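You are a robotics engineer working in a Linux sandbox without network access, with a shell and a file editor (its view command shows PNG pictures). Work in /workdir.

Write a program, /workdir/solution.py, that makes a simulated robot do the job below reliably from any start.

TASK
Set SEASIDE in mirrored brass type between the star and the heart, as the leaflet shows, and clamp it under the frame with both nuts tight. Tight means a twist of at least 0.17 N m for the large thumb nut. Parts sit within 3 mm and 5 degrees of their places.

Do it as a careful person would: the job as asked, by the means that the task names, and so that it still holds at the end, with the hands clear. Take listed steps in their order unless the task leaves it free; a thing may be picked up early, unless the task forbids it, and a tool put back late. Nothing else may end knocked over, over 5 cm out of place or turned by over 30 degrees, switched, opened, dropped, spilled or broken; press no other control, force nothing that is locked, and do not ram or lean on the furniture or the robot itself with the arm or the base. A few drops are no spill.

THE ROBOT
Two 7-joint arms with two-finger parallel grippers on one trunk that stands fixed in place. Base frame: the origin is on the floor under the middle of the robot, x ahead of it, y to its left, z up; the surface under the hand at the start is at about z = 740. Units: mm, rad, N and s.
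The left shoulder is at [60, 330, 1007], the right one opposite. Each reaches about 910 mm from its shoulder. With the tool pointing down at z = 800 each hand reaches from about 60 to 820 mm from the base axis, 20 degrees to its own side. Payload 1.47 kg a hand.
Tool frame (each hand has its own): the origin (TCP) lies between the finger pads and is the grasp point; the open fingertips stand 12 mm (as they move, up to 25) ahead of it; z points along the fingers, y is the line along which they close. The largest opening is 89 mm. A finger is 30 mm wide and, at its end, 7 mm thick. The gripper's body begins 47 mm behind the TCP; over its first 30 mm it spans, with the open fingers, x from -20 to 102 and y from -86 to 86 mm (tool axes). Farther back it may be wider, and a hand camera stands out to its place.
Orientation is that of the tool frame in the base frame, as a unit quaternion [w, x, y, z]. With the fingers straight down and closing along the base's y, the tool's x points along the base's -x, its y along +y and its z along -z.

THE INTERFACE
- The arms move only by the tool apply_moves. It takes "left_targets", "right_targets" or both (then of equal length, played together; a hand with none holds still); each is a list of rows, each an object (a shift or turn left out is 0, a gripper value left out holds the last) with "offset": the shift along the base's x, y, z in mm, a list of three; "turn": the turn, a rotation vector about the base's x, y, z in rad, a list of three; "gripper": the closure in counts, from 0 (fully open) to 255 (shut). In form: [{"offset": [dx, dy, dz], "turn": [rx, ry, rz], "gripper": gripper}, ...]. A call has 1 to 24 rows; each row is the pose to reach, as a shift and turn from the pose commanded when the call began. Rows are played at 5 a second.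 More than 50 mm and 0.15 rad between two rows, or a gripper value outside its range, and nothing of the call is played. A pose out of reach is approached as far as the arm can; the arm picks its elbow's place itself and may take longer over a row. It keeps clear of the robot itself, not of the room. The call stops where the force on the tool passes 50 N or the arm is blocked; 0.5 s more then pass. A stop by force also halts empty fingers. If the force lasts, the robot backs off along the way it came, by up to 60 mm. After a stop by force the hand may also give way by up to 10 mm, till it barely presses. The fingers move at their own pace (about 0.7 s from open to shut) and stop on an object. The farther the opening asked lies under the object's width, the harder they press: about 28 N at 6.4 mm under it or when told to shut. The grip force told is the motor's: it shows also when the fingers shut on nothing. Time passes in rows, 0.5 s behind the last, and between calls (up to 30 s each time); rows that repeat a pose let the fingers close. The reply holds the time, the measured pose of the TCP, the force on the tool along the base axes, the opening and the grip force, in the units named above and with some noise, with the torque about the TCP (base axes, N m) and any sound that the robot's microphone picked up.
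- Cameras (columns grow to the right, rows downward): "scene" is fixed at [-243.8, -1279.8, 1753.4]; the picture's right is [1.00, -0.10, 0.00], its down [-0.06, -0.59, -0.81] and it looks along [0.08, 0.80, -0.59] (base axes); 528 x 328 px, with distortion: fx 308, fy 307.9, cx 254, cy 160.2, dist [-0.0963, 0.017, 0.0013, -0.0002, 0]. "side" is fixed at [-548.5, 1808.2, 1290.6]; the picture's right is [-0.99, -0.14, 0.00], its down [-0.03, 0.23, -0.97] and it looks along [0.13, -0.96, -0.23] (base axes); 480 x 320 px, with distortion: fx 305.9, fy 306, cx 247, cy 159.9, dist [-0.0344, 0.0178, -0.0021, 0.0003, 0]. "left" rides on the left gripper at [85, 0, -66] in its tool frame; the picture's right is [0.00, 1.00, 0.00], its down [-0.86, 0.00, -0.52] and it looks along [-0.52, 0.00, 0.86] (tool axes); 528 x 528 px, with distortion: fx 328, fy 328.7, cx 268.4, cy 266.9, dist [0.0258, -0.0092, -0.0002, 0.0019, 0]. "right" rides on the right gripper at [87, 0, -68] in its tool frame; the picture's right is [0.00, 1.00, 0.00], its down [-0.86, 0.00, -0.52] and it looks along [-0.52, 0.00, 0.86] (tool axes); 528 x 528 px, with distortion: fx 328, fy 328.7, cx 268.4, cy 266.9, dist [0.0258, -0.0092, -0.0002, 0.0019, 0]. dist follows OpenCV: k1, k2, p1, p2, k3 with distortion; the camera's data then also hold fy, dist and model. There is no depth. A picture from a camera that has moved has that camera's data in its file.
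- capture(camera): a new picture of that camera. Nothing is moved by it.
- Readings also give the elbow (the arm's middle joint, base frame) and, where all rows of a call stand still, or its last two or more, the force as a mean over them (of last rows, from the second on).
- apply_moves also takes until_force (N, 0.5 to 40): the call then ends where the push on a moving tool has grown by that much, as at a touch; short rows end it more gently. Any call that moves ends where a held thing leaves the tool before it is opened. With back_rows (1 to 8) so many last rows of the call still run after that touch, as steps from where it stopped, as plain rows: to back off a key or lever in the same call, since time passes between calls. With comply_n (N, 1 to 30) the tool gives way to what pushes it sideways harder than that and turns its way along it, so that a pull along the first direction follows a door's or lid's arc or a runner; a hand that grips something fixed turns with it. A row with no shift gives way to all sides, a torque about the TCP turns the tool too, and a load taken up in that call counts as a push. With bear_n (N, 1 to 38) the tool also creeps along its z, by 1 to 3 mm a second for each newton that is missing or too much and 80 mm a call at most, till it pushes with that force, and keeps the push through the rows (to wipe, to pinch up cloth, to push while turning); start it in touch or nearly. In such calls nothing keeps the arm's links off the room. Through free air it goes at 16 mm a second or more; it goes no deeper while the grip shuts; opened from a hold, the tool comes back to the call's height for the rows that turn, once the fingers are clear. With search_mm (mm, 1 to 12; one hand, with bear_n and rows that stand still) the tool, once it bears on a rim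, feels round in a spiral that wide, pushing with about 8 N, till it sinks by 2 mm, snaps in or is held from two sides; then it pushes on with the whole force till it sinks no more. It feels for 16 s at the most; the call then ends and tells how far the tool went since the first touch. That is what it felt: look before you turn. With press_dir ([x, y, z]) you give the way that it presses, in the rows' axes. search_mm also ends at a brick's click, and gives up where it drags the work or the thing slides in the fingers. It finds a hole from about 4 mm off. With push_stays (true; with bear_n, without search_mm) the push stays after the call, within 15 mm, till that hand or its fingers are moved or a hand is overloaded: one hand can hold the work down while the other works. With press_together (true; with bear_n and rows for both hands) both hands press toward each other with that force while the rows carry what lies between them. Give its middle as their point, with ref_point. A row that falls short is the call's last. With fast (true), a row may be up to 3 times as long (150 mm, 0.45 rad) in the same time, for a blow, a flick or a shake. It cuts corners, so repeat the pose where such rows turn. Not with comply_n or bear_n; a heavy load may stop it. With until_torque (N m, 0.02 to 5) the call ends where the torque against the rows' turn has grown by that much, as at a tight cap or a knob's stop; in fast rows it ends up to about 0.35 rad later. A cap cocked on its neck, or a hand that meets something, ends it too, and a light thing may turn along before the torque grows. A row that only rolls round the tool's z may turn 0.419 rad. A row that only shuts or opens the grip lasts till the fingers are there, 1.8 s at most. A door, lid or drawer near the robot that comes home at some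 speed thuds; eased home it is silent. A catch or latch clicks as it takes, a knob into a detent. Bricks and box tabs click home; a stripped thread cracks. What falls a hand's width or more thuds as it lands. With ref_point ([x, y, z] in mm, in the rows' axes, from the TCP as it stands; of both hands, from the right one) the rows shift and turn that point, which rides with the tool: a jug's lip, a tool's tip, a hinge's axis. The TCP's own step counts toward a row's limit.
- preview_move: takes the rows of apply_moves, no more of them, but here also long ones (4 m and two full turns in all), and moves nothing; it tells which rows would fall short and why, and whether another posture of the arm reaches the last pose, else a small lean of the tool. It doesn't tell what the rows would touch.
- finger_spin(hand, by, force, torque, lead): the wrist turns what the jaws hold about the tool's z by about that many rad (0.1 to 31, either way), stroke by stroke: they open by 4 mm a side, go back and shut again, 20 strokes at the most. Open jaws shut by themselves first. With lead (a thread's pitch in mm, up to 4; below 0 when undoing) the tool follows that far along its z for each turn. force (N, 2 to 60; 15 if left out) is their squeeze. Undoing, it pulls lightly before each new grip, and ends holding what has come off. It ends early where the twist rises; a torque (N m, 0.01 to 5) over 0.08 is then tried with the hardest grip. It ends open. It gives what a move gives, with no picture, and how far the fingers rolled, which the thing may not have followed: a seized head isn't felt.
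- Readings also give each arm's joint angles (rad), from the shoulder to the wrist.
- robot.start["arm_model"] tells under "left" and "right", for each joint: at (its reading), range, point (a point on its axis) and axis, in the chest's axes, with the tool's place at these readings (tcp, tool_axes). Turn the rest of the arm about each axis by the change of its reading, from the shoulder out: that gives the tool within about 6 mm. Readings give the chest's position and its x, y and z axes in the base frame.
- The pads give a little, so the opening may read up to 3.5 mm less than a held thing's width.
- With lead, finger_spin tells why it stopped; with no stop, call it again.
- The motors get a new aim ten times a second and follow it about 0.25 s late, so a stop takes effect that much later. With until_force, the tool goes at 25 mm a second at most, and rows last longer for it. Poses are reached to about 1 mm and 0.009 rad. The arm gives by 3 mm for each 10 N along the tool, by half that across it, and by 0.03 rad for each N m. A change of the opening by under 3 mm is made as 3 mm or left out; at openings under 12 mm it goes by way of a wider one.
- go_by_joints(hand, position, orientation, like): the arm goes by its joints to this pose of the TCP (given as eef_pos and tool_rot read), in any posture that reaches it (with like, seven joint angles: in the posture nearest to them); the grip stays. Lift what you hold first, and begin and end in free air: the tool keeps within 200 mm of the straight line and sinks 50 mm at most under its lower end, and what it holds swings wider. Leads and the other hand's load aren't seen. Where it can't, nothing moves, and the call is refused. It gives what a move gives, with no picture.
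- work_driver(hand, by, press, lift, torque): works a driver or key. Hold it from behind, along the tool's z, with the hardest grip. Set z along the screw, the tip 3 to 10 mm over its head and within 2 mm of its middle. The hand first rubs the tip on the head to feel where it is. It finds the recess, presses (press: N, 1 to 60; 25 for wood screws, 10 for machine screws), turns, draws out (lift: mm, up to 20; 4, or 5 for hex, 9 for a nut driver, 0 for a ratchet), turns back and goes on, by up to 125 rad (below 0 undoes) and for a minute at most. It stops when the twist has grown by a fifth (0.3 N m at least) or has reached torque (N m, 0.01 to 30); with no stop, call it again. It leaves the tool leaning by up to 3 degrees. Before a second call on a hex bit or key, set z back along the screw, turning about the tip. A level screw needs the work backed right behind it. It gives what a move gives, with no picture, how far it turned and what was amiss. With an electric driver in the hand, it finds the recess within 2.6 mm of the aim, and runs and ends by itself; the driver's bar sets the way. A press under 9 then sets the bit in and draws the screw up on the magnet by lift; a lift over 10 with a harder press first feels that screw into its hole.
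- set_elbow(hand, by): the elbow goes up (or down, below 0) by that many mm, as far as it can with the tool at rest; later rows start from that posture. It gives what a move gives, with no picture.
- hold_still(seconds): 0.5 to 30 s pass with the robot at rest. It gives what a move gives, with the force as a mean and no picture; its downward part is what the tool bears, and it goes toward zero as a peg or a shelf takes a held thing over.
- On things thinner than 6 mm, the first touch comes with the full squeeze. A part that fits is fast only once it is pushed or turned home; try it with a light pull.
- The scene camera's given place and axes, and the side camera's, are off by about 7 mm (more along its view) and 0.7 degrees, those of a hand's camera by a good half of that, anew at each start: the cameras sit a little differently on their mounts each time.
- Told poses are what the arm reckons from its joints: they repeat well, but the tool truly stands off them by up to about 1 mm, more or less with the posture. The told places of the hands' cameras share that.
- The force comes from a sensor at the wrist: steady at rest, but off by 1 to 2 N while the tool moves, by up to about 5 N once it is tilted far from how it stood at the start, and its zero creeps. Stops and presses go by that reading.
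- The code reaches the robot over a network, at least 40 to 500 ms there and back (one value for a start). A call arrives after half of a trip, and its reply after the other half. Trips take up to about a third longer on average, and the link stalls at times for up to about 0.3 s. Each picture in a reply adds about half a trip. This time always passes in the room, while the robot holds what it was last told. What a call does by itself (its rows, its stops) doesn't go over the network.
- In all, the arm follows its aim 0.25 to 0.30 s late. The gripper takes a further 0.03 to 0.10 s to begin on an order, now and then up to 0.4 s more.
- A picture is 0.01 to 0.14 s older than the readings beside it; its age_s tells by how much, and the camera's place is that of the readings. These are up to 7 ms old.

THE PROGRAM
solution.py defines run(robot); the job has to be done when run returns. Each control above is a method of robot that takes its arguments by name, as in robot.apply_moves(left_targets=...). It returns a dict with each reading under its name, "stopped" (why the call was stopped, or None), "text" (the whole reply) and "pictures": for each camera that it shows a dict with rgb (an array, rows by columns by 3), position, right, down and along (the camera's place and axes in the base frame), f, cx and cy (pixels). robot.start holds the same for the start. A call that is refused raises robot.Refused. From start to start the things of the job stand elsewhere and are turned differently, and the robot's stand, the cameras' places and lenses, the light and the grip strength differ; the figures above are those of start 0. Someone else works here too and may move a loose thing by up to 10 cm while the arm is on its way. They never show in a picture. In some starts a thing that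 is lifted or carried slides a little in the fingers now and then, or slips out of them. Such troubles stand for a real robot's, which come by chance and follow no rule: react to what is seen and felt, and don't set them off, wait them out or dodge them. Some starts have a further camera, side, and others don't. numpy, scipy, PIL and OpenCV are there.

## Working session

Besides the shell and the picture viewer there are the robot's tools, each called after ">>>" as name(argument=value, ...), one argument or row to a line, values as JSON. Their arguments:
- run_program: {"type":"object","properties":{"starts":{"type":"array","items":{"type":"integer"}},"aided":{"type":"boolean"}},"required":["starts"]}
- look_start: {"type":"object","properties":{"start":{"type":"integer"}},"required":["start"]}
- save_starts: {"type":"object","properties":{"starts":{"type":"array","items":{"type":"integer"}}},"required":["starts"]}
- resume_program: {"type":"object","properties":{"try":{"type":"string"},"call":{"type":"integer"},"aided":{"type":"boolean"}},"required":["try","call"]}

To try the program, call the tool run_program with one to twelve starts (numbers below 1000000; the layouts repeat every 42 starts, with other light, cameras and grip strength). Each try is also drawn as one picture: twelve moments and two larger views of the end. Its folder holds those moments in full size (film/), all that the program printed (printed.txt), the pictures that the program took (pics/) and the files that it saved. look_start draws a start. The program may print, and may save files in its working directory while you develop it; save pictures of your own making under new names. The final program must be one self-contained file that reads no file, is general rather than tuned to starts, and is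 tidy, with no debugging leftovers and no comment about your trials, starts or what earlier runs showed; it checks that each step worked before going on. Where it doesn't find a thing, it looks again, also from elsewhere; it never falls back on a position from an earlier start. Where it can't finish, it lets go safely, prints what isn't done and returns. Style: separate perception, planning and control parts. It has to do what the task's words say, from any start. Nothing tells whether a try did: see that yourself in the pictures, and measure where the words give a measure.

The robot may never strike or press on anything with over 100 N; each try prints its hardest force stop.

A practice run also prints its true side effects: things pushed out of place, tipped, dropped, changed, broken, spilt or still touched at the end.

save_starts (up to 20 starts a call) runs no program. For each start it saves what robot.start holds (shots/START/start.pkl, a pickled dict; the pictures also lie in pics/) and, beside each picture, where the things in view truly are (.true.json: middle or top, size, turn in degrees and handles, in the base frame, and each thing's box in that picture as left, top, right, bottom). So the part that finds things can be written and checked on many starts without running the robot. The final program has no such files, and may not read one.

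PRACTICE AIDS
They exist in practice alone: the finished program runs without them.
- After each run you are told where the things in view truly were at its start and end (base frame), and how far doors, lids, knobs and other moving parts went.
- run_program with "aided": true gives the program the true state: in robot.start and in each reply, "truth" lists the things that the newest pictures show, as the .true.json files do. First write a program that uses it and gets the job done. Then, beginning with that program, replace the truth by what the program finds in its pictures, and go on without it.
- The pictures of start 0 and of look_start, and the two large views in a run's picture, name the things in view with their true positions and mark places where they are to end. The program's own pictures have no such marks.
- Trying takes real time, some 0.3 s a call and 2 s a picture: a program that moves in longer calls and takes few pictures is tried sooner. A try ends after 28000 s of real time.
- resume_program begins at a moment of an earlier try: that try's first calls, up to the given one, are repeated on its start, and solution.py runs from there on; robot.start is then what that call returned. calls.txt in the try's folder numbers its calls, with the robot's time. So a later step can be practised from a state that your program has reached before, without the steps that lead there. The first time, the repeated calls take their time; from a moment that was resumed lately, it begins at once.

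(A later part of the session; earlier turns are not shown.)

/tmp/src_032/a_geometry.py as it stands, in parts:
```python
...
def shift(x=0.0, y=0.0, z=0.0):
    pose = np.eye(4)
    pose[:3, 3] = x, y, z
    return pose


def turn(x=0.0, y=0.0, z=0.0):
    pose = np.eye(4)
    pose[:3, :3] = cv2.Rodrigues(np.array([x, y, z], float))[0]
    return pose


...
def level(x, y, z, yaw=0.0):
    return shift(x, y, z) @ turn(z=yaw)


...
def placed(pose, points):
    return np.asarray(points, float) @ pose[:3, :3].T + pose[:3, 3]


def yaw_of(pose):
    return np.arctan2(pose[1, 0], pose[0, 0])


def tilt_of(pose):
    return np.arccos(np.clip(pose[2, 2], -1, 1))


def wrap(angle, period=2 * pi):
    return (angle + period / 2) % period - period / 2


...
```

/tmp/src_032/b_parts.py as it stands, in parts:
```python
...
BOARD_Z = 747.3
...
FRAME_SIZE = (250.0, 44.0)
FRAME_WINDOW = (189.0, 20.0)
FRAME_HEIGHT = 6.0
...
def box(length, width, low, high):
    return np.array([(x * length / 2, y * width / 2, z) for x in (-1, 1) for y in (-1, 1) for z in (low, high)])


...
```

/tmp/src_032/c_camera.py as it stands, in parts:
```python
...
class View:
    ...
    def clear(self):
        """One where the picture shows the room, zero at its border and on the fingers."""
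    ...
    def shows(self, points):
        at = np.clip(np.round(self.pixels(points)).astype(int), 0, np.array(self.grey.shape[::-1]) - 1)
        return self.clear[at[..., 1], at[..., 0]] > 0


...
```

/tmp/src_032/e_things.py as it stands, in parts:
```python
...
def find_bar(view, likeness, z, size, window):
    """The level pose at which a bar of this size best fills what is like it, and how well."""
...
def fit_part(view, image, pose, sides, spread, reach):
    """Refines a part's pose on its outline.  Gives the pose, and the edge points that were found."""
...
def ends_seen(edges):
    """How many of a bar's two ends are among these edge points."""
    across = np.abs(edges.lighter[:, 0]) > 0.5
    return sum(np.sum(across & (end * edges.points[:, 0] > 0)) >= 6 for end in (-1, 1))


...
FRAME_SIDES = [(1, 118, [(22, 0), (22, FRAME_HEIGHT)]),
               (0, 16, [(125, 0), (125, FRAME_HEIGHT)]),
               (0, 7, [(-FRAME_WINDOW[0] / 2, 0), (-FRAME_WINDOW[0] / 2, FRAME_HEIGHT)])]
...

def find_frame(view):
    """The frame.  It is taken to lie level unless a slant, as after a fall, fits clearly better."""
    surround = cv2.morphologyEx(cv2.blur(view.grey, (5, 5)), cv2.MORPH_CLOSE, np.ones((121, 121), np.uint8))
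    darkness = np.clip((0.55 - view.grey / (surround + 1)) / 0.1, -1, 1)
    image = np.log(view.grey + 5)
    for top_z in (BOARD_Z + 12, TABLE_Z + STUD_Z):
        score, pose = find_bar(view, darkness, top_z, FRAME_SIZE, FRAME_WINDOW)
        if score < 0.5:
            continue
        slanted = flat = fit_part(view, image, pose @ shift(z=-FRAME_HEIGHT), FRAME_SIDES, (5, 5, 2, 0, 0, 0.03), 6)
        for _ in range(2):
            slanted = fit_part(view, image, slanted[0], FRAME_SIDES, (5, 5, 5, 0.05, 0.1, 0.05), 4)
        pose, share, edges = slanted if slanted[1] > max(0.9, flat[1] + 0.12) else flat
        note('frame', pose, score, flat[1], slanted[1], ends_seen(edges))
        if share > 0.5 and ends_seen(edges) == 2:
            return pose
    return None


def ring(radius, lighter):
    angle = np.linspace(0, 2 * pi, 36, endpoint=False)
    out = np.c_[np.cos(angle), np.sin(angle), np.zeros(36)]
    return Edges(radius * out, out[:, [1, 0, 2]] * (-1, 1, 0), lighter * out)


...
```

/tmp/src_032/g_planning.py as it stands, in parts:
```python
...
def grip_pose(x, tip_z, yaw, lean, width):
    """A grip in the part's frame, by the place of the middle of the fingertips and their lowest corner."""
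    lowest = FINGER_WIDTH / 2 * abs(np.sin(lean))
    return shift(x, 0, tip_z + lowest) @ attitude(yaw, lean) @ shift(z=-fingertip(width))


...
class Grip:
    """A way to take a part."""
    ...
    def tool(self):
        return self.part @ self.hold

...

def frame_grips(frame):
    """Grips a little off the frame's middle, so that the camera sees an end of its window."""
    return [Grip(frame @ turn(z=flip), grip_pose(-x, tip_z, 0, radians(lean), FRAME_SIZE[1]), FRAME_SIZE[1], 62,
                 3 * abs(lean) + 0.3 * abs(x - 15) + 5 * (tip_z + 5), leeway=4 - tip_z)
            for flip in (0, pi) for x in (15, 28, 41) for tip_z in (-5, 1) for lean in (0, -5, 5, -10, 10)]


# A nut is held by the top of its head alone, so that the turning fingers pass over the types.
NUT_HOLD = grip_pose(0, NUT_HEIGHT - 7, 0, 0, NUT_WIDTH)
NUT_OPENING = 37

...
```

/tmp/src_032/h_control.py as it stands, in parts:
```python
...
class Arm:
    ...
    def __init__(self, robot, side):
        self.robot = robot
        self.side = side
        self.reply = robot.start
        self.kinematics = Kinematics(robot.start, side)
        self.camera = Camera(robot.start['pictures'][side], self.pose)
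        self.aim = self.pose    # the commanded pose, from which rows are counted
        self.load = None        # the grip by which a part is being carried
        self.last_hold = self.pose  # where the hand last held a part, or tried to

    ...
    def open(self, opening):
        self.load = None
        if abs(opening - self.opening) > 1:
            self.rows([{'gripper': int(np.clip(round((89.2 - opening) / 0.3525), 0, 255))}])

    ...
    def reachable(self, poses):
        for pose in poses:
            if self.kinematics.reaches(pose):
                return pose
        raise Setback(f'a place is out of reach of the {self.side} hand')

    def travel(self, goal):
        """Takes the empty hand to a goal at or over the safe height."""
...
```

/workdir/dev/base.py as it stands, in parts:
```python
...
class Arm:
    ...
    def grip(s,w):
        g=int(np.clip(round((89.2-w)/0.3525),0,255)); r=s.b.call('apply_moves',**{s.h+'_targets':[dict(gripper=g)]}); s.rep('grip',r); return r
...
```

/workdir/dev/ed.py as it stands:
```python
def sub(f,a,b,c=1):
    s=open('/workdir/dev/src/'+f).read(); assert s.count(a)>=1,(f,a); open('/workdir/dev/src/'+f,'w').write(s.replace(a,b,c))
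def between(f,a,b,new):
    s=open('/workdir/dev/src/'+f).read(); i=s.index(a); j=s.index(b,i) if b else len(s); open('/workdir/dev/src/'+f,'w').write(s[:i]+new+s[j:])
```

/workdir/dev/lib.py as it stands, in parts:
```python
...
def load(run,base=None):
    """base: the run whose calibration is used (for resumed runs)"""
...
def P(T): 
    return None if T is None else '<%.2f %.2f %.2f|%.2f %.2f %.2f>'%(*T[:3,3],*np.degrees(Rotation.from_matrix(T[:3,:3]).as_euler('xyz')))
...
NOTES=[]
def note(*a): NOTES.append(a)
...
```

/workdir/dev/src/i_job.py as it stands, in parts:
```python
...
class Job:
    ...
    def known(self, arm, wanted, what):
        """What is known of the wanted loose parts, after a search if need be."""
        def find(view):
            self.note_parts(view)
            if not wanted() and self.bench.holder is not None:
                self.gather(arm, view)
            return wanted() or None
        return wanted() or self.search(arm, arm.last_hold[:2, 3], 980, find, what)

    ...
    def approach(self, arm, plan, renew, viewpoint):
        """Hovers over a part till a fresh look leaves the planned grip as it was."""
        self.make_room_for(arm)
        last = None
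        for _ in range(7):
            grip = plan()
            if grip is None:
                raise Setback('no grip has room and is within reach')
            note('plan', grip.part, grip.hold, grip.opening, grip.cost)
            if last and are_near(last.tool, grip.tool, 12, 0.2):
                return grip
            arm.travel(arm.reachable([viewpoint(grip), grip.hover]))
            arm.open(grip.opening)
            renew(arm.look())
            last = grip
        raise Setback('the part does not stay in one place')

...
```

View /tmp/m.png

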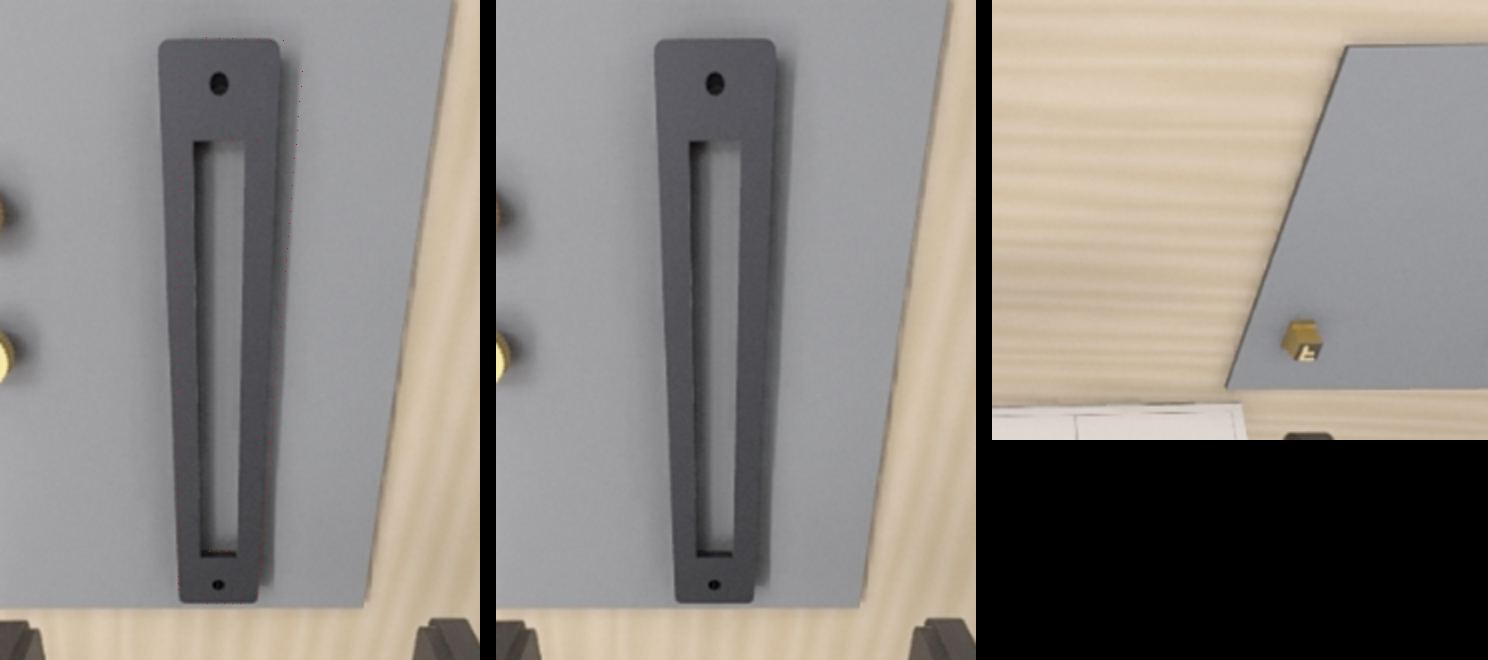

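```bash
cd /workdir/dev; python3 - <<'E'
from ed import *
between('e_things.py','def find_frame(view):','def ring(','''def find_frame(view):
    """The frame, as well as its shadow lets it be made out.

    It is taken to lie level on its rests unless another pose, as after a fall, fits clearly better.
    """
    surround = cv2.morphologyEx(cv2.blur(view.grey, (5, 5)), cv2.MORPH_CLOSE, np.ones((121, 121), np.uint8))
    darkness = np.clip((0.55 - view.grey / (surround + 1)) / 0.1, -1, 1)
    score, pose = find_bar(view, darkness, BOARD_Z + 12, FRAME_SIZE, FRAME_WINDOW)
    if score < 0.5:
        return None
    image = np.log(view.grey + 5)
    fallen = flat = fit_part(view, image, pose @ shift(z=-FRAME_HEIGHT), FRAME_SIDES, (5, 5, 2, 0, 0, 0.03), 6)
    for _ in range(2):
        fallen = fit_part(view, image, fallen[0], FRAME_SIDES, (5, 5, 5, 0.05, 0.1, 0.05), 4)
    pose, share, edges = fallen if fallen[1] > max(0.9, flat[1] + 0.12) and ends_seen(fallen[2]) == 2 else flat
    whole = view.shows(placed(pose, box(FRAME_SIZE[0] + 12, FRAME_SIZE[1], 0, FRAME_HEIGHT))).all()
    note('frame', pose, score, flat[1], fallen[1], ends_seen(edges), whole)
    return pose if whole and score + share > 1.2 and ends_seen(edges) == 2 else None


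''')
between('g_planning.py','def frame_grips(frame):','# A nut is held','''def frame_grips(frame):
    """Grips a little off the frame's middle, so that the camera sees an end of its window."""
    width = FRAME_SIZE[1]
    return [Grip(frame @ turn(z=flip), grip_pose(-x, tip_z, 0, radians(lean), width), width, opening,
                 3 * abs(lean) + 0.3 * abs(x - 15) + 5 * (tip_z + 5) + 0.5 * (74 - opening), leeway=4 - tip_z)
            for flip in (0, pi) for x in (15, 28, 41) for tip_z in (-5, 1)
            for lean in (0, -5, 5, -10, 10) for opening in (74, 60)]


''')
sub('i_job.py','''            arm.travel(arm.reachable([viewpoint(grip), grip.hover]))
''','''            arm.focus = grip.tool
            arm.travel(arm.reachable([viewpoint(grip), grip.hover]))
''')
sub('h_control.py','self.last_hold = self.pose  # where the hand last held a part, or tried to','self.focus = self.pose  # where the hand last held a part, or was about to')
import re
for f in ('h_control.py','i_job.py'):
    s=open('src/'+f).read().replace('last_hold','focus'); open('src/'+f,'w').write(s)
E
cat > /tmp/b.py <<'E'
from lib import *
import os
R=[]
for d in sorted(glob.glob('/workdir/runs/02[1-59]*')+glob.glob('/workdir/runs/032*')):
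    try: V=load(os.path.basename(d))
    except Exception: continue
    for n,v in V.items():
        if v.side!='right' or not v.truth or v.tool[2,3]<985 or v.camera.wood_warmth is None: continue
        T=[t for t in v.truth if t['name']=='clamp frame']
        if T and T[0]['centre'][2]>760 and not T[0].get('tilt'): continue
        NOTES.clear(); p=find_frame(v)
        if not T:
            if p is not None: print('false',d[-10:],n,P(p))
            continue
        t=T[0]; fr=NOTES[-1] if NOTES else None
        if p is None:
            if fr and fr[6]: print('none',d[-11:],n,round(v.tool[2,3]),np.array(fr[2:6]))
            continue
        tr=level(*t['centre'][:2],t['centre'][2]-3,radians(t['yaw'])); e=placed(inv(tr),p[:3,3])
        R.append((*e,np.degrees(wrap(yaw_of(p)-radians(t['yaw']),pi)),np.degrees(tilt_of(p))-t.get('tilt',0),fr[2],fr[3],v.tool[2,3]))
        if np.abs(e).max()>5.5 or abs(R[-1][4])>3.5: print('off',d[-11:],n,np.array(R[-1]),t.get('tilt'))
R=np.array(R,float)
for m in (R[:,-1]<1000,R[:,-1]>1000):
    r=R[m]; print(len(r),'std',r.std(0)[:-1],'\n max',r.max(0)[:-1],'\n min',r.min(0)[:-1])
E
./py /tmp/b.py
```

```text
off 021_start14 4 [  -0.11    3.5    -6.33   -1.47   -3.      0.9     0.99 1030.2 ] 3
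off 021_start14 7 [   0.31    4.03   -7.61   -1.39   -3.      0.93    1.   1030.  ] 3
off 021_start14 226 [ -0.93  -0.83  -6.1    0.58  -3.     0.95   0.79 990.2 ] 3
off 021_start15 7 [  -2.14   -9.74    7.72    2.76    3.49    0.91    0.77 1030.2 ] 0
none 024_start19 231 1080 [0.65 0.25 0.57 2.  ]
off 024_start20 279 [   6.34    3.45   -5.13    0.06    0.      0.72    0.94 1079.8 ] 0
off 029_start14 4 [  -0.13    3.28   -6.77   -1.56   -3.      0.9     1.   1030.1 ] 3
off 029_start14 7 [   0.32    3.88   -7.6    -1.44   -3.      0.93    0.99 1029.8 ] 3
off 029_start14 200 [ -1.43  -1.01  -6.17   0.65  -3.     0.95   0.77 989.6 ] 3
off 029_start14 215 [   0.45    3.73   -7.81   -1.71   -3.      0.92    0.97 1079.8 ] 3
off 029_start14 219 [ -0.98  -0.79  -6.1    0.32  -3.     0.93   0.8  990.2 ] 3
none 029_start28 222 990 [0.89 0.61 0.87 1.  ]
off 029_start28 236 [  -0.5    -3.99    5.77    2.21   -3.      0.87    0.94 1080.4 ] 3
off 029_start28 254 [  -3.21   -4.07    7.59    1.97   -3.      0.85    0.94 1080.6 ] 3
off /032_start1 4 [   3.26    4.68  -10.24   -0.93   -2.      0.96    0.97 1029.5 ] 2
off /032_start1 7 [   3.73    4.21  -11.22   -0.83   -2.      0.96    0.97 1029.9 ] 2
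off /032_start1 238 [ -1.56  -0.08  -6.48   0.38  -2.     0.93   0.8  989.8 ] 2
off 032_start36 380 [ -14.7    12.58  -11.68    0.21    0.      0.85    0.87 1080.1 ] 0
off 032_start36 397 [ -14.2    13.63  -12.12    0.36    0.      0.85    0.85 1079.4 ] 0
none 032_start36 405 1080 [0.85 0.85 0.88 1.  ]
off 032_start36 419 [ -14.     13.83  -11.49    0.31    0.      0.84    0.87 1080.4 ] 0
off 032_start36 427 [ -14.31   13.01  -11.84    0.26    0.      0.85    0.85 1079.6 ] 0
off 032_start36 437 [ -14.72   13.08  -12.38    0.2     0.      0.85    0.86 1080.1 ] 0
35 std [1.1  1.37 2.36 0.74 1.1  0.03 0.15] 
 max [1.81 4.02 4.41 0.65 0.   0.99 0.97] 
 min [-2.13 -1.01 -6.48 -1.89 -3.    0.84  0.32]
123 std [3.21 3.06 3.25 0.59 0.85 0.07 0.05] 
 max [ 6.34 13.83  7.72  2.76  3.49  0.99  1.  ] 
 min [-14.72  -9.74 -12.38  -1.71  -3.     0.65   0.77]
```

```bash
cd /workdir/dev; ls -la . src; wc -l src/*.py; cat build.sh
```

```text
.:
total 34036
drwxr-xr-x 3 agent agent     4096 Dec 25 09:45 .
drwxr-xr-x 7 agent agent     4096 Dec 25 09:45 ..
-rw-r--r-- 1 agent agent     6014 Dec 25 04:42 base.py
-rwxr-xr-x 1 agent agent      325 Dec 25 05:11 build.sh
-rw-r--r-- 1 agent agent     7420 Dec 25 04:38 cal1.pkl
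-rw-r--r-- 1 agent agent     2933 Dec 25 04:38 cal1.py
-rw-r--r-- 1 agent agent      607 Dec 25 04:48 cal2.pkl
-rw-r--r-- 1 agent agent 13389341 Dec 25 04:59 cal3.pkl
-rw-r--r-- 1 agent agent      791 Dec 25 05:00 cal4.pkl
-rw-r--r-- 1 agent agent      961 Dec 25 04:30 e1.py
-rw-r--r-- 1 agent agent     1832 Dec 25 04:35 e2.py
-rw-r--r-- 1 agent agent     1599 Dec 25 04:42 e3.py
-rw-r--r-- 1 agent agent     2279 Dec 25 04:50 e4.py
-rw-r--r-- 1 agent agent      945 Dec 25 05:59 e5.py
-rw-r--r-- 1 agent agent      314 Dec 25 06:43 ed.py
-rw-r--r-- 1 agent agent     1157 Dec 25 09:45 end.py
-rw-r--r-- 1 agent agent     1341 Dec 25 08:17 faults.py
-rw-r--r-- 1 agent agent 21226404 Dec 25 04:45 glyphs.pkl
-rw-r--r-- 1 agent agent     3076 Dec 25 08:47 lib.py
-rw-r--r-- 1 agent agent      674 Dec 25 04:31 mont.py
-rw-r--r-- 1 agent agent     2551 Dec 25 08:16 plan_all.py
-rwxr-xr-x 1 agent agent      126 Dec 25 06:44 py
-rw-r--r-- 1 agent agent     3311 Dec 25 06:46 rec.py
-rwxr-xr-x 1 agent agent      691 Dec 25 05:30 resume.sh
-rwxr-xr-x 1 agent agent      647 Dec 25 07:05 sm.sh
drwxr-xr-x 2 agent agent     4096 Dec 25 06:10 src
-rw-r--r-- 1 agent agent      388 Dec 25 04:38 t1.py
-rw-r--r-- 1 agent agent      556 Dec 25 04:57 t10.py
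-rw-r--r-- 1 agent agent     1745 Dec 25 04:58 t11.py
-rw-r--r-- 1 agent agent      203 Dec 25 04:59 t12.py
-rw-r--r-- 1 agent agent     1803 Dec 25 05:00 t13.py
-rw-r--r-- 1 agent agent     1153 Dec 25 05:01 t14.py
-rw-r--r-- 1 agent agent     1257 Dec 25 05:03 t15.py
-rw-r--r-- 1 agent agent      616 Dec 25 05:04 t16.py
-rw-r--r-- 1 agent agent      103 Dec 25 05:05 t17.py
-rw-r--r-- 1 agent agent      691 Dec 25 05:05 t18.py
-rw-r--r-- 1 agent agent      154 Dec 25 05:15 t19.py
-rw-r--r-- 1 agent agent     1366 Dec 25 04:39 t2.py
-rw-r--r-- 1 agent agent      640 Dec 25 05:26 t20.py
-rw-r--r-- 1 agent agent      944 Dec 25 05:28 t21.py
-rw-r--r-- 1 agent agent     1056 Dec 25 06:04 t22.py
-rw-r--r-- 1 agent agent      522 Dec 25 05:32 t23.py
-rw-r--r-- 1 agent agent      440 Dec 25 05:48 t24.py
-rw-r--r-- 1 agent agent     1527 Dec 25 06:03 t25.py
-rw-r--r-- 1 agent agent     1090 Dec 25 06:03 t26.py
-rw-r--r-- 1 agent agent      670 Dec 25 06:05 t27.py
-rw-r--r-- 1 agent agent      780 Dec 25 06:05 t28.py
-rw-r--r-- 1 agent agent      497 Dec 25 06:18 t29.py
-rw-r--r-- 1 agent agent     1212 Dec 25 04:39 t3.py
-rw-r--r-- 1 agent agent     1572 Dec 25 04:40 t4.py
-rw-r--r-- 1 agent agent     1168 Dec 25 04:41 t5.py
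-rw-r--r-- 1 agent agent      971 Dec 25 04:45 t6.py
-rw-r--r-- 1 agent agent     3912 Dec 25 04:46 t7.py
-rw-r--r-- 1 agent agent     2859 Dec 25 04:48 t8.py
-rw-r--r-- 1 agent agent      645 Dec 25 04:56 t9.py
-rwxr-xr-x 1 agent agent      353 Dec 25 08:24 tr.sh
-rw-r--r-- 1 agent agent     3641 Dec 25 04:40 vis.py

src:
total 104
drwxr-xr-x 2 agent agent  4096 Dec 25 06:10 .
drwxr-xr-x 3 agent agent  4096 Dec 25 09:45 ..
-rw-r--r-- 1 agent agent  2827 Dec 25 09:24 a_geometry.py
-rw-r--r-- 1 agent agent  3916 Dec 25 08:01 b_parts.py
-rw-r--r-- 1 agent agent  8850 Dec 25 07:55 c_camera.py
-rw-r--r-- 1 agent agent  5401 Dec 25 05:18 d_glyphs.py
-rw-r--r-- 1 agent agent 15678 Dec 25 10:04 e_things.py
-rw-r--r-- 1 agent agent  6350 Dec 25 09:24 f_bench.py
-rw-r--r-- 1 agent agent 11987 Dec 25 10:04 g_planning.py
-rw-r--r-- 1 agent agent  8149 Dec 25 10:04 h_control.py
-rw-r--r-- 1 agent agent 22151 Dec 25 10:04 i_job.py
   97 src/a_geometry.py
  114 src/b_parts.py
  183 src/c_camera.py
  113 src/d_glyphs.py
  310 src/e_things.py
  129 src/f_bench.py
  260 src/g_planning.py
  187 src/h_control.py
  520 src/i_job.py
 1913 total
#!/bin/bash
# build.sh [extra.py] : development build;  build.sh final : the deliverable
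cd /workdir/dev
if [ "$1" = final ]; then cat src/*.py | grep -vE '^\s*(note|tag)\(' > ../solution.py; else cat src/*.py $1 rec.py > ../solution.py; fi
python3 -m py_compile ../solution.py && wc -l ../solution.py; rm -rf ../__pycache__
```

```bash
cd /workdir/dev/src; cat a_geometry.py b_parts.py c_camera.py d_glyphs.py
```

```text
"""Sets SEASIDE in mirrored brass type and clamps it under the frame.

The holder is slid to where both hands reach it.  The left hand sets the nine types from
one end of the row to the other, then the right hand lays the frame over them and screws
down the two thumb nuts.  Units are mm, rad and N; poses are 4 x 4 matrices.
"""
from contextlib import suppress
from dataclasses import dataclass, replace
from functools import cached_property, lru_cache

import cv2
import numpy as np
from numpy import pi, radians
from numpy.linalg import inv, norm
from scipy.spatial.transform import Rotation


# ======================================================================================
# Geometry
# ======================================================================================

def shift(x=0.0, y=0.0, z=0.0):
    pose = np.eye(4)
    pose[:3, 3] = x, y, z
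    return pose


def turn(x=0.0, y=0.0, z=0.0):
    pose = np.eye(4)
    pose[:3, :3] = cv2.Rodrigues(np.array([x, y, z], float))[0]
    return pose


def nudge(six):
    """A pose from three shifts and a rotation vector."""
    return shift(*six[:3]) @ turn(*six[3:6])


def level(x, y, z, yaw=0.0):
    return shift(x, y, z) @ turn(z=yaw)


def at_height(pose, z):
    return shift(z=z - pose[2, 3]) @ pose


def placed(pose, points):
    return np.asarray(points, float) @ pose[:3, :3].T + pose[:3, 3]


def yaw_of(pose):
    return np.arctan2(pose[1, 0], pose[0, 0])


def tilt_of(pose):
    return np.arccos(np.clip(pose[2, 2], -1, 1))


def wrap(angle, period=2 * pi):
    return (angle + period / 2) % period - period / 2


def turn_between(first, second):
    """Rotation vector, in base axes, that takes the first pose to the second."""
    return Rotation.from_matrix(second[:3, :3] @ first[:3, :3].T).as_rotvec()


def apart(first, second):
    """Horizontal distance between two poses."""
    return norm(first[:2, 3] - second[:2, 3])


def are_near(first, second, distance, angle):
    return apart(first, second) < distance and norm(turn_between(first, second)) < angle


def sheet(width, height, step):
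    """Points of a raster in the xy plane, centred on the origin, x along its columns."""
    def axis(length):
        half = round(length / 2 / step)
        return np.arange(-half, half + 1) * step
    x, y = np.meshgrid(axis(width), axis(height))
    return np.stack([x, y, np.zeros_like(x)], -1)


def distance_to_lines(lines, points):
    points = points[..., :2]
    nearest = np.full(points.shape[:-1], np.inf)
    for line in lines:
        line = np.array(line, float)
        for a, b in zip(line[:-1], line[1:]):
            share = np.clip((points - a) @ (b - a) / ((b - a) @ (b - a)), 0, 1)
            nearest = np.minimum(nearest, norm(points - a - share[..., None] * (b - a), axis=-1))
    return nearest


DOWN = turn(y=pi)


# ======================================================================================
# The parts.  Each has its origin in the middle of its underside.
# ======================================================================================

TABLE_Z = 740.0
BOARD_Z = 747.3
WORK_X = 400.0      # the holder is worked on at this distance, straight ahead of the robot

ROW = ('heart', 'E', 'D', 'I', 'S', 'A', 'E', 'S', 'star')   # left to right, seen from FRONT
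HALF_TURN_GLYPHS = ('S', 'I')
TYPE_HEIGHT = 24.7
TYPE_FACE_Z = 22.95
TYPE_FOOT_Z = 7.0
TYPE_BODY = 18.0
TYPE_FOOT = 26.0

HOLDER_SIZE = (252.0, 52.0)
RIM_SIZE = (248.0, 36.0)
POCKET_PITCH = 21.2
POCKET_Z = 13.3
RIM_Z = 20.0
STUD_X = 112.0
STUD_Z = 40.0

FRAME_SIZE = (250.0, 44.0)
FRAME_WINDOW = (189.0, 20.0)
FRAME_HEIGHT = 6.0
FRAME_SEAT_Z = POCKET_Z + TYPE_FOOT_Z

NUT_WIDTH = 25.0
NUT_BORE = 6.0
NUT_HEIGHT = 21.0
NUT_SHANK = (14.0, 12.0)    # width and height
NUT_SEAT_Z = FRAME_SEAT_Z + FRAME_HEIGHT
THREAD_PITCH = 1.0
THREAD_TURNS = 6

STROKE = 1.23
LETTERS = {
    'S': [[(-4.2, 4.2), (-2, 6), (2, 6), (4.2, 4.2), (4.2, 2), (-4.2, -2), (-4.2, -4.2),
           (-2, -6), (2, -6), (4.2, -4.2)]],
    'E': [[(-4.1, 6), (4.1, 6), (4.1, -6), (-4.1, -6)], [(4.1, 0), (-2.5, 0)]],
    'F': [[(-4.1, 6), (4.1, 6), (4.1, -6)], [(4.1, 0), (-2.5, 0)]],
    'I': [[(-2.56, 6), (2.56, 6)], [(0, 6), (0, -6)], [(-2.56, -6), (2.56, -6)]],
    'T': [[(-5, 6), (5, 6)], [(0, 6), (0, -6)]],
    'A': [[(-5, -6), (0, 6), (5, -6)], [(-3, -2.24), (3, -2.24)]],
    'D': [[(4.4, 6), (4.4, -6), (-0.8, -6), (-4.4, -3), (-4.4, 3), (-0.8, 6), (4.4, 6)]],
    'R': [[(4.2, -6), (4.2, 6), (-1.9, 6), (-4.2, 4.1), (-4.2, 1.9), (-1.9, 0), (4.2, 0)],
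          [(-0.4, 0), (-4.2, -6)]],
}
GLYPHS = (*LETTERS, 'star', 'heart')
STAR_MIDDLE = -0.64


def ornament_outline(glyph):
    if glyph == 'star':
        t = np.arange(10) * pi / 5
        radius = np.tile([7.92, 3.64], 5)
        return np.c_[radius * np.sin(t), radius * np.cos(t) + STAR_MIDDLE]
    t = np.linspace(0, 2 * pi, 40, endpoint=False)
    rise = 13 * np.cos(t) - 5 * np.cos(2 * t) - 2 * np.cos(3 * t) - np.cos(4 * t)
    return np.c_[7.15 * np.sin(t) ** 3, 0.438 * rise + 0.92]


def pocket(holder, place):
    return holder @ shift((place - (len(ROW) - 1) / 2) * POCKET_PITCH, 0, POCKET_Z)


@dataclass
class Type:
    glyph: str
    pose: np.ndarray
    score: float


def box(length, width, low, high):
    return np.array([(x * length / 2, y * width / 2, z) for x in (-1, 1) for y in (-1, 1) for z in (low, high)])


def cylinder(width, low, high):
    angles = np.linspace(0, 2 * pi, 20, endpoint=False)
    return np.array([(width / 2 * np.cos(a), width / 2 * np.sin(a), z) for a in angles for z in (low, high)])


@dataclass
class Shape:
    """A small brass part, as convex pieces."""
    pieces: list
    width: float
    rests: list         # the ways it can come to rest: its tilt toward x, and its turn about its own axis
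    dark_face: np.ndarray = None

    def resting(self, tilt, spin):
        """Its pose at such a rest on the plane z = 0, with its middle over the origin."""
        pose = turn(y=tilt) @ turn(z=spin)
        corners = placed(pose, np.vstack(self.pieces))
        low, high = corners.min(0), corners.max(0)
        return shift(*-(low + high)[:2] / 2, -low[2]) @ pose


TYPE_SHAPE = Shape([box(TYPE_BODY, TYPE_BODY, 0, TYPE_FACE_Z), box(TYPE_BODY, TYPE_FOOT, 0, TYPE_FOOT_Z)], TYPE_BODY,
                   radians([(0, 0), (90, 0), (104, 90), (180, 90)]), box(TYPE_BODY, TYPE_BODY, *[TYPE_FACE_Z] * 2))
NUT_SHAPE = Shape([cylinder(NUT_WIDTH, NUT_SHANK[1], NUT_HEIGHT), cylinder(NUT_SHANK[0], 0, NUT_SHANK[1])], NUT_WIDTH,
                  radians([(0, 0), (65, 0), (90, 0), (180, 0)]))


OPEN = 89.0


def fingertip(opening):
    """How far the fingertips stand ahead of the TCP at this opening."""
    return np.sqrt(55 ** 2 - (opening / 2 - 8.985) ** 2) - 30.54


# ======================================================================================
# Perception: cameras
# ======================================================================================

class Camera:
    """A hand camera: its pose on the tool, and how warm and yellow the wooden table looks to it."""

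    def __init__(self, picture, tool):
        pose = shift(*picture['position'])
        axes = np.column_stack([picture['right'], picture['down'], picture['along']])
        pose[:3, :3] = Rotation.from_matrix(axes).as_matrix()
        self.mount = self.told_mount = inv(tool) @ pose
        self.wood_warmth = self.wood_yellowness = None


class View:
    """One picture, with the means to go between its pixels and the base frame."""

    def __init__(self, picture, camera, tool, opening):
        self.camera = camera
        self.tool = tool
        self.opening = opening
        self.rgb = picture['rgb'].astype(np.float32)
        self.grey = self.rgb.mean(-1)
        self.warmth = (self.rgb[..., 0] - self.rgb[..., 2]) / (3 * self.grey + 10)
        self.yellowness = (self.rgb[..., 1] - self.rgb[..., 2]) / (3 * self.grey + 10)
        self.focal = np.array([picture['f'], picture.get('fy', picture['f'])])
        self.centre = np.array([picture['cx'], picture['cy']])
        self.distortion = np.array(picture.get('dist', np.zeros(5)), float)

    @property
    def pose(self):
        return self.tool @ self.camera.mount

    def pixels(self, points, pose=None):
        seen = placed(inv(self.pose if pose is None else pose), points)
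        depth = np.maximum(seen[..., 2], 1e-3)
        x, y = (np.clip(seen[..., i] / depth, -1.5, 1.5) for i in (0, 1))
        r = x * x + y * y
        k1, k2, p1, p2, k3 = self.distortion
        gain = 1 + r * (k1 + r * (k2 + r * k3))
        bent = np.stack([x * gain + 2 * p1 * x * y + p2 * (r + 2 * x * x),
                         y * gain + 2 * p2 * x * y + p1 * (r + 2 * y * y)], -1)
        return bent * self.focal + self.centre

    def sample(self, image, points, pose=None):
        at = self.pixels(points, pose).astype(np.float32)
        return cv2.remap(image, at[..., 0], at[..., 1], cv2.INTER_LINEAR, borderMode=cv2.BORDER_REPLICATE)

    def pixel_size(self, point):
        return norm(self.pose[:3, 3] - point, axis=-1) / self.focal[0]

    @cached_property
    def clear(self):
        """One where the picture shows the room, zero at its border and on the fingers."""
        mask = np.zeros(self.grey.shape, np.float32)
        mask[3:-3, 3:-3] = 1
        inner, tip = self.opening / 2 - 0.7, fingertip(self.opening) + 1.2
        for side in (-1, 1):
            corners = [(x, side * y, z) for x in (-17.5, 17.5)
                       for y, z in ((inner, tip), (inner + 10, tip), (inner, -58), (inner + 32, -58))]
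            at = self.pixels(corners, self.camera.mount)
            cv2.fillConvexPoly(mask, cv2.convexHull(at.astype(np.int32)), 0)
        mask[490:] = 0
        return mask

    def silhouette(self, pieces):
        """The pixels that these convex sets of points cover."""
        mask = np.zeros(self.grey.shape, np.uint8)
        for points in pieces:
            cv2.fillConvexPoly(mask, cv2.convexHull(np.int32(8 * self.pixels(points))), 1, shift=3)
        return mask > 0

    def shows(self, points):
        at = np.clip(np.round(self.pixels(points)).astype(int), 0, np.array(self.grey.shape[::-1]) - 1)
        return self.clear[at[..., 1], at[..., 0]] > 0


@dataclass
class Edges:
    """Points on a part's edges, with the way each edge runs and the side that is lighter."""
    points: np.ndarray
    along: np.ndarray
    lighter: np.ndarray

    @classmethod
    def of(cls, segments, step):
        """From straight edges, each given as (start, end, way to the lighter side)."""
        rows = []
        for start, end, lighter in np.array(segments, float):
            length = norm(end - start)
            rows += [(point, (end - start) / length, lighter)
                     for point in np.linspace(start, end, max(2, int(length / step) + 1))]
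        return cls(*np.array(rows).swapaxes(0, 1))

    def __add__(self, other):
        return Edges(*(np.vstack(pair) for pair in zip(vars(self).values(), vars(other).values())))

    def only(self, chosen):
        return Edges(self.points[chosen], self.along[chosen], self.lighter[chosen])

    def contrast(self, view, image, camera_pose):
        light, dark = (view.sample(image, (self.points + side * self.lighter)[None], camera_pose) for side in (0.6, -0.6))
        return np.mean((light - dark) / (light + dark + 20))

    def seek(self, view, image, camera_pose, reach):
        """Searches the image across each edge.  Gives pixels, normals and step heights."""
        at = view.pixels(self.points, camera_pose)
        along = view.pixels(self.points + 0.2 * self.along, camera_pose) - at
        along /= norm(along, axis=1, keepdims=True) + 1e-9
        normal = along[:, ::-1] * (-1, 1)
        lighter = view.pixels(self.points + 0.2 * self.lighter, camera_pose) - at
        normal *= np.where((normal * lighter).sum(1) < 0, -1, 1)[:, None]
        steps = np.arange(-reach - 1.5, reach + 1.51, 0.25)
        profile = 0
        for side in (-1, 0, 1):
            line = (at + side * along)[:, None] + steps[:, None] * normal[:, None]
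            line = line.astype(np.float32)
            profile = profile + cv2.remap(image, line[..., 0], line[..., 1], cv2.INTER_CUBIC) / 3
        rise = profile[:, 6:] - profile[:, :-6]
        best = rise[:, 3:-3].argmax(1) + 3
        before, peak, after = (rise[np.arange(len(best)), best + k] for k in (-2, 0, 2))
        fine = 0.5 * np.clip(0.5 * (before - after) / np.minimum(before - 2 * peak + after, -1e-6), -1, 1)
        return at + (steps[best + 3] + fine)[:, None] * normal, normal, peak

    def fit(self, view, image, camera_pose, count, reaches):
        """Adjusts so many values, of about unit spread, till the edges lie on steps in the image.

        camera_pose gives the camera's pose in the edges' frame for such values.  Returns the
        values, and for each point whether it found its edge.
        """
        values = np.zeros(count + 1)    # the last one is how far blur moves all the edges
        for reach in reaches:
            found, normal, height = self.seek(view, image, camera_pose(values[:-1]), reach)
            strong = height > 0.25 * np.percentile(height, 75)

            def misfit(trial):
                at = view.pixels(self.points, camera_pose(trial[:-1]))
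                return ((at - found) * normal).sum(1) + 0.4 * np.tanh(trial[-1] / 2)

            for tolerance in reach * np.array([1, 0.5, 0.3, 0.2, 0.2]):
                error = misfit(values)
                slopes = np.array([misfit(values + step) - error for step in 0.01 * np.eye(count + 1)]) / 0.01
                weighted = slopes * strong / (1 + (error / tolerance) ** 2) * 400 / len(error)
                values -= np.linalg.solve(weighted @ slopes.T + np.eye(count + 1), weighted @ error + values)
        return values[:-1], strong & (np.abs(misfit(values)) < 1.0)


FINGER_OUTLINE = [((11, 43.42, 8.95), (-11, 43.42, 8.95), (0, 0, 1)),
                  ((-12.12, 43.42, 7), (-12.12, 43.42, -18), (-1, 0, 0)),
                  ((16, 51.33, 7), (16, 51.33, -1), (0, 1, 0)),
                  ((16, 47.7, 9.61), (16, 50.5, 9.61), (0, 0, 1)),
                  ((12, 55.22, -4), (12, 55.32, -18), (0, 1, 0))]


def calibrate(views):
    """Finds the camera's true place from the outline of the open fingers in its pictures.

    Returns the share of that outline that was found.
    """
    view = views[-1]
    camera = view.camera
    mount = camera.told_mount
    lightest = np.max([cv2.GaussianBlur(v.grey, (0, 0), 0.5) for v in views], 0)
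    edges = Edges.of([*FINGER_OUTLINE, *(np.array(FINGER_OUTLINE) * (1, -1, 1))], 0.8)
    spread = np.array([3, 3, 6, 0.006, 0.006, 0.006])
    steps = [shift(x, y, z) for x in np.arange(-5, 5.1) for y in np.arange(-6, 6.1) for z in np.arange(-18, 18.1, 2)]
    start = max(steps, key=lambda step: edges.contrast(view, lightest, mount @ step))
    values, found = edges.fit(view, lightest, lambda v: mount @ start @ nudge(v * spread), 6, (6, 3, 2))
    camera.mount = mount @ start @ nudge(values * spread)
    table = views[0].grey[:200] > np.percentile(views[0].grey[:200], 60)
    camera.wood_warmth = np.median(views[0].warmth[:200][table])
    camera.wood_yellowness = np.median(views[0].yellowness[:200][table])
    return found.mean()


def top_view(view, image, z, step):
    """What a picture shows of the work area in the plane at z, zero where it shows nothing."""
    points = placed(shift(530, 0, z), sheet(720, 1400, step))
    shown = view.shows(points)
    return points, view.sample(image, points) * shown, shown


# ======================================================================================
# Perception: types
# ======================================================================================

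@lru_cache(None)
def glyph_raster(glyph, blur):
    """The raised strokes of a glyph on a raster of 0.1 mm, blurred by that many mm."""
    points = sheet(26, 26, 0.1)
    if glyph in LETTERS:
        image = np.clip((STROKE - distance_to_lines(LETTERS[glyph], points)) / 0.1 + 0.5, 0, 1)
    else:
        image = np.zeros(points.shape[:2], np.uint8)
        corners = np.round((ornament_outline(glyph) + 13) * 160).astype(np.int32)
        cv2.fillPoly(image, [corners], 1, shift=4)
    return cv2.GaussianBlur(image.astype(np.float32), (0, 0), blur * 10)


def glyph_image(glyph, points, blur):
    at = ((points[..., :2] + 13) * 10).astype(np.float32)
    return cv2.remap(glyph_raster(glyph, round(blur, 1)), at[..., 0], at[..., 1], cv2.INTER_LINEAR)


@lru_cache(None)
def glyph_bank():
    """Every glyph at every turn, as unit templates on a disc, on a raster of 1 mm."""
    points = sheet(18, 18, 1.0)
    disc = norm(points, axis=-1) < 9.3
    labels = [(glyph, yaw) for glyph in GLYPHS for yaw in radians(np.arange(0, 360, 12))]
    bank = np.array([glyph_image(glyph, placed(turn(z=-yaw), points), 0.8)[disc]
                     for glyph, yaw in labels])
    bank -= bank.mean(1, keepdims=True)
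    return labels, bank / norm(bank, axis=1, keepdims=True), disc


def fit_glyph(view, glyph, pose):
    """Slides and turns a type in the plane of its glyph till that matches the picture."""
    step = 0.4
    points = sheet(16.8, 16.8, step)
    blur = np.clip(0.2 + 0.6 * view.pixel_size(pose[:3, 3]), 0.3, 1.2)
    model = glyph_image(glyph, points, blur)
    along_y, along_x = np.gradient(model, step)
    x, y = points[..., 0], points[..., 1]
    used = (glyph_image(glyph, points, 0.9) > 0.06) | (np.hypot(x, y) < 7.2)
    terms = np.stack([model, along_x, along_y, x * along_y - y * along_x,
                      np.ones_like(x), x * model, y * model], -1)[used]
    solver = np.linalg.pinv(terms)
    for _ in range(12):
        seen = view.sample(view.rgb[..., 1], placed(pose, points + (0, 0, TYPE_HEIGHT)))[used]
        weights = solver @ seen
        if weights[0] < 3:
            return Type(glyph, pose, 0.0)
        dx, dy, dyaw = np.clip(-weights[1:4] / weights[0], (-1, -1, -0.15), (1, 1, 0.15))
        pose = pose @ level(dx, dy, 0, dyaw)
        if np.hypot(dx, dy) + 6 * abs(dyaw) < 0.01:
            break
    return Type(glyph, pose, np.corrcoef(seen, model[used])[0, 1])


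def face_colours(view, found):
    """The colours where the dark square face round this glyph has to lie."""
    points = sheet(16.4, 16.4, 0.4)
    rim = (np.abs(points).max(-1) > 5.5) & (glyph_image(found.glyph, points, 0.9) < 0.02)
    return view.sample(view.rgb, placed(found.pose, points + (0, 0, TYPE_FACE_Z)))[rim]


def is_type(view, found):
    corners = placed(found.pose, sheet(17, 17, 8.5) + (0, 0, TYPE_HEIGHT))
    red, _, blue = np.median(face_colours(view, found), 0)
    return found.score > 0.87 and red < 2 * blue + 8 and view.shows(corners).all()


def square_star(view, star):
    """Of the five turns that fit a star, the one in which its square face fits too."""
    def unevenness(found):
        colours = face_colours(view, found)
        return np.mean(np.abs(colours - np.median(colours, 0)))
    middle = shift(y=STAR_MIDDLE)
    return min((Type('star', star.pose @ middle @ turn(z=k * 2 * pi / 5) @ inv(middle), star.score)
                for k in range(5)), key=unevenness)


def find_types(view, floor_z):
    """The upright types in a picture, taken to stand at this height."""
    labels, bank, disc = glyph_bank()
    points, green, shown = top_view(view, view.rgb[..., 1], floor_z + TYPE_HEIGHT, 1.0)
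    windows = np.lib.stride_tricks.sliding_window_view(np.pad(green, 9), disc.shape)
    strokes = cv2.morphologyEx(green, cv2.MORPH_TOPHAT, np.ones((13, 13), np.uint8))
    darkest = cv2.erode(green, np.ones((13, 13), np.uint8))
    promising = cv2.blur(strokes, (11, 11)) > 0.15 * darkest + 4
    near = view.pixel_size(points) < 1.5
    rows, columns = np.nonzero(promising & near & (cv2.erode(shown.astype(np.uint8), np.ones((13, 13))) > 0))
    scores, best = np.zeros((2, *points.shape[:2]), np.float32)
    for part in np.array_split(np.arange(len(rows)), len(rows) // 8000 + 1):
        patches = windows[rows[part], columns[part]][:, disc]
        patches -= patches.mean(1, keepdims=True)
        match = patches @ bank.T / (norm(patches, axis=1, keepdims=True) + 1e-3)
        scores[rows[part], columns[part]] = match.max(1, initial=0)
        best[rows[part], columns[part]] = match.argmax(1)
    peaks = (scores > 0.62) & (scores == cv2.dilate(scores, np.ones((19, 19), np.uint8)))
    types = []
    for row, column in zip(*np.nonzero(peaks)):
        x, y, _ = points[row, column]
        match = (bank @ windows[row, column][disc]).reshape(len(GLYPHS), -1)
        guesses = [labels[k] for k in np.argsort(-match.ravel())[:6]]
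        found = max((fit_glyph(view, glyph, level(x, y, floor_z, yaw)) for glyph, yaw in guesses),
                    key=lambda t: t.score)
        if found.glyph == 'star':
            found = square_star(view, found)
        if is_type(view, found):
            types.append(found)
    return types
```

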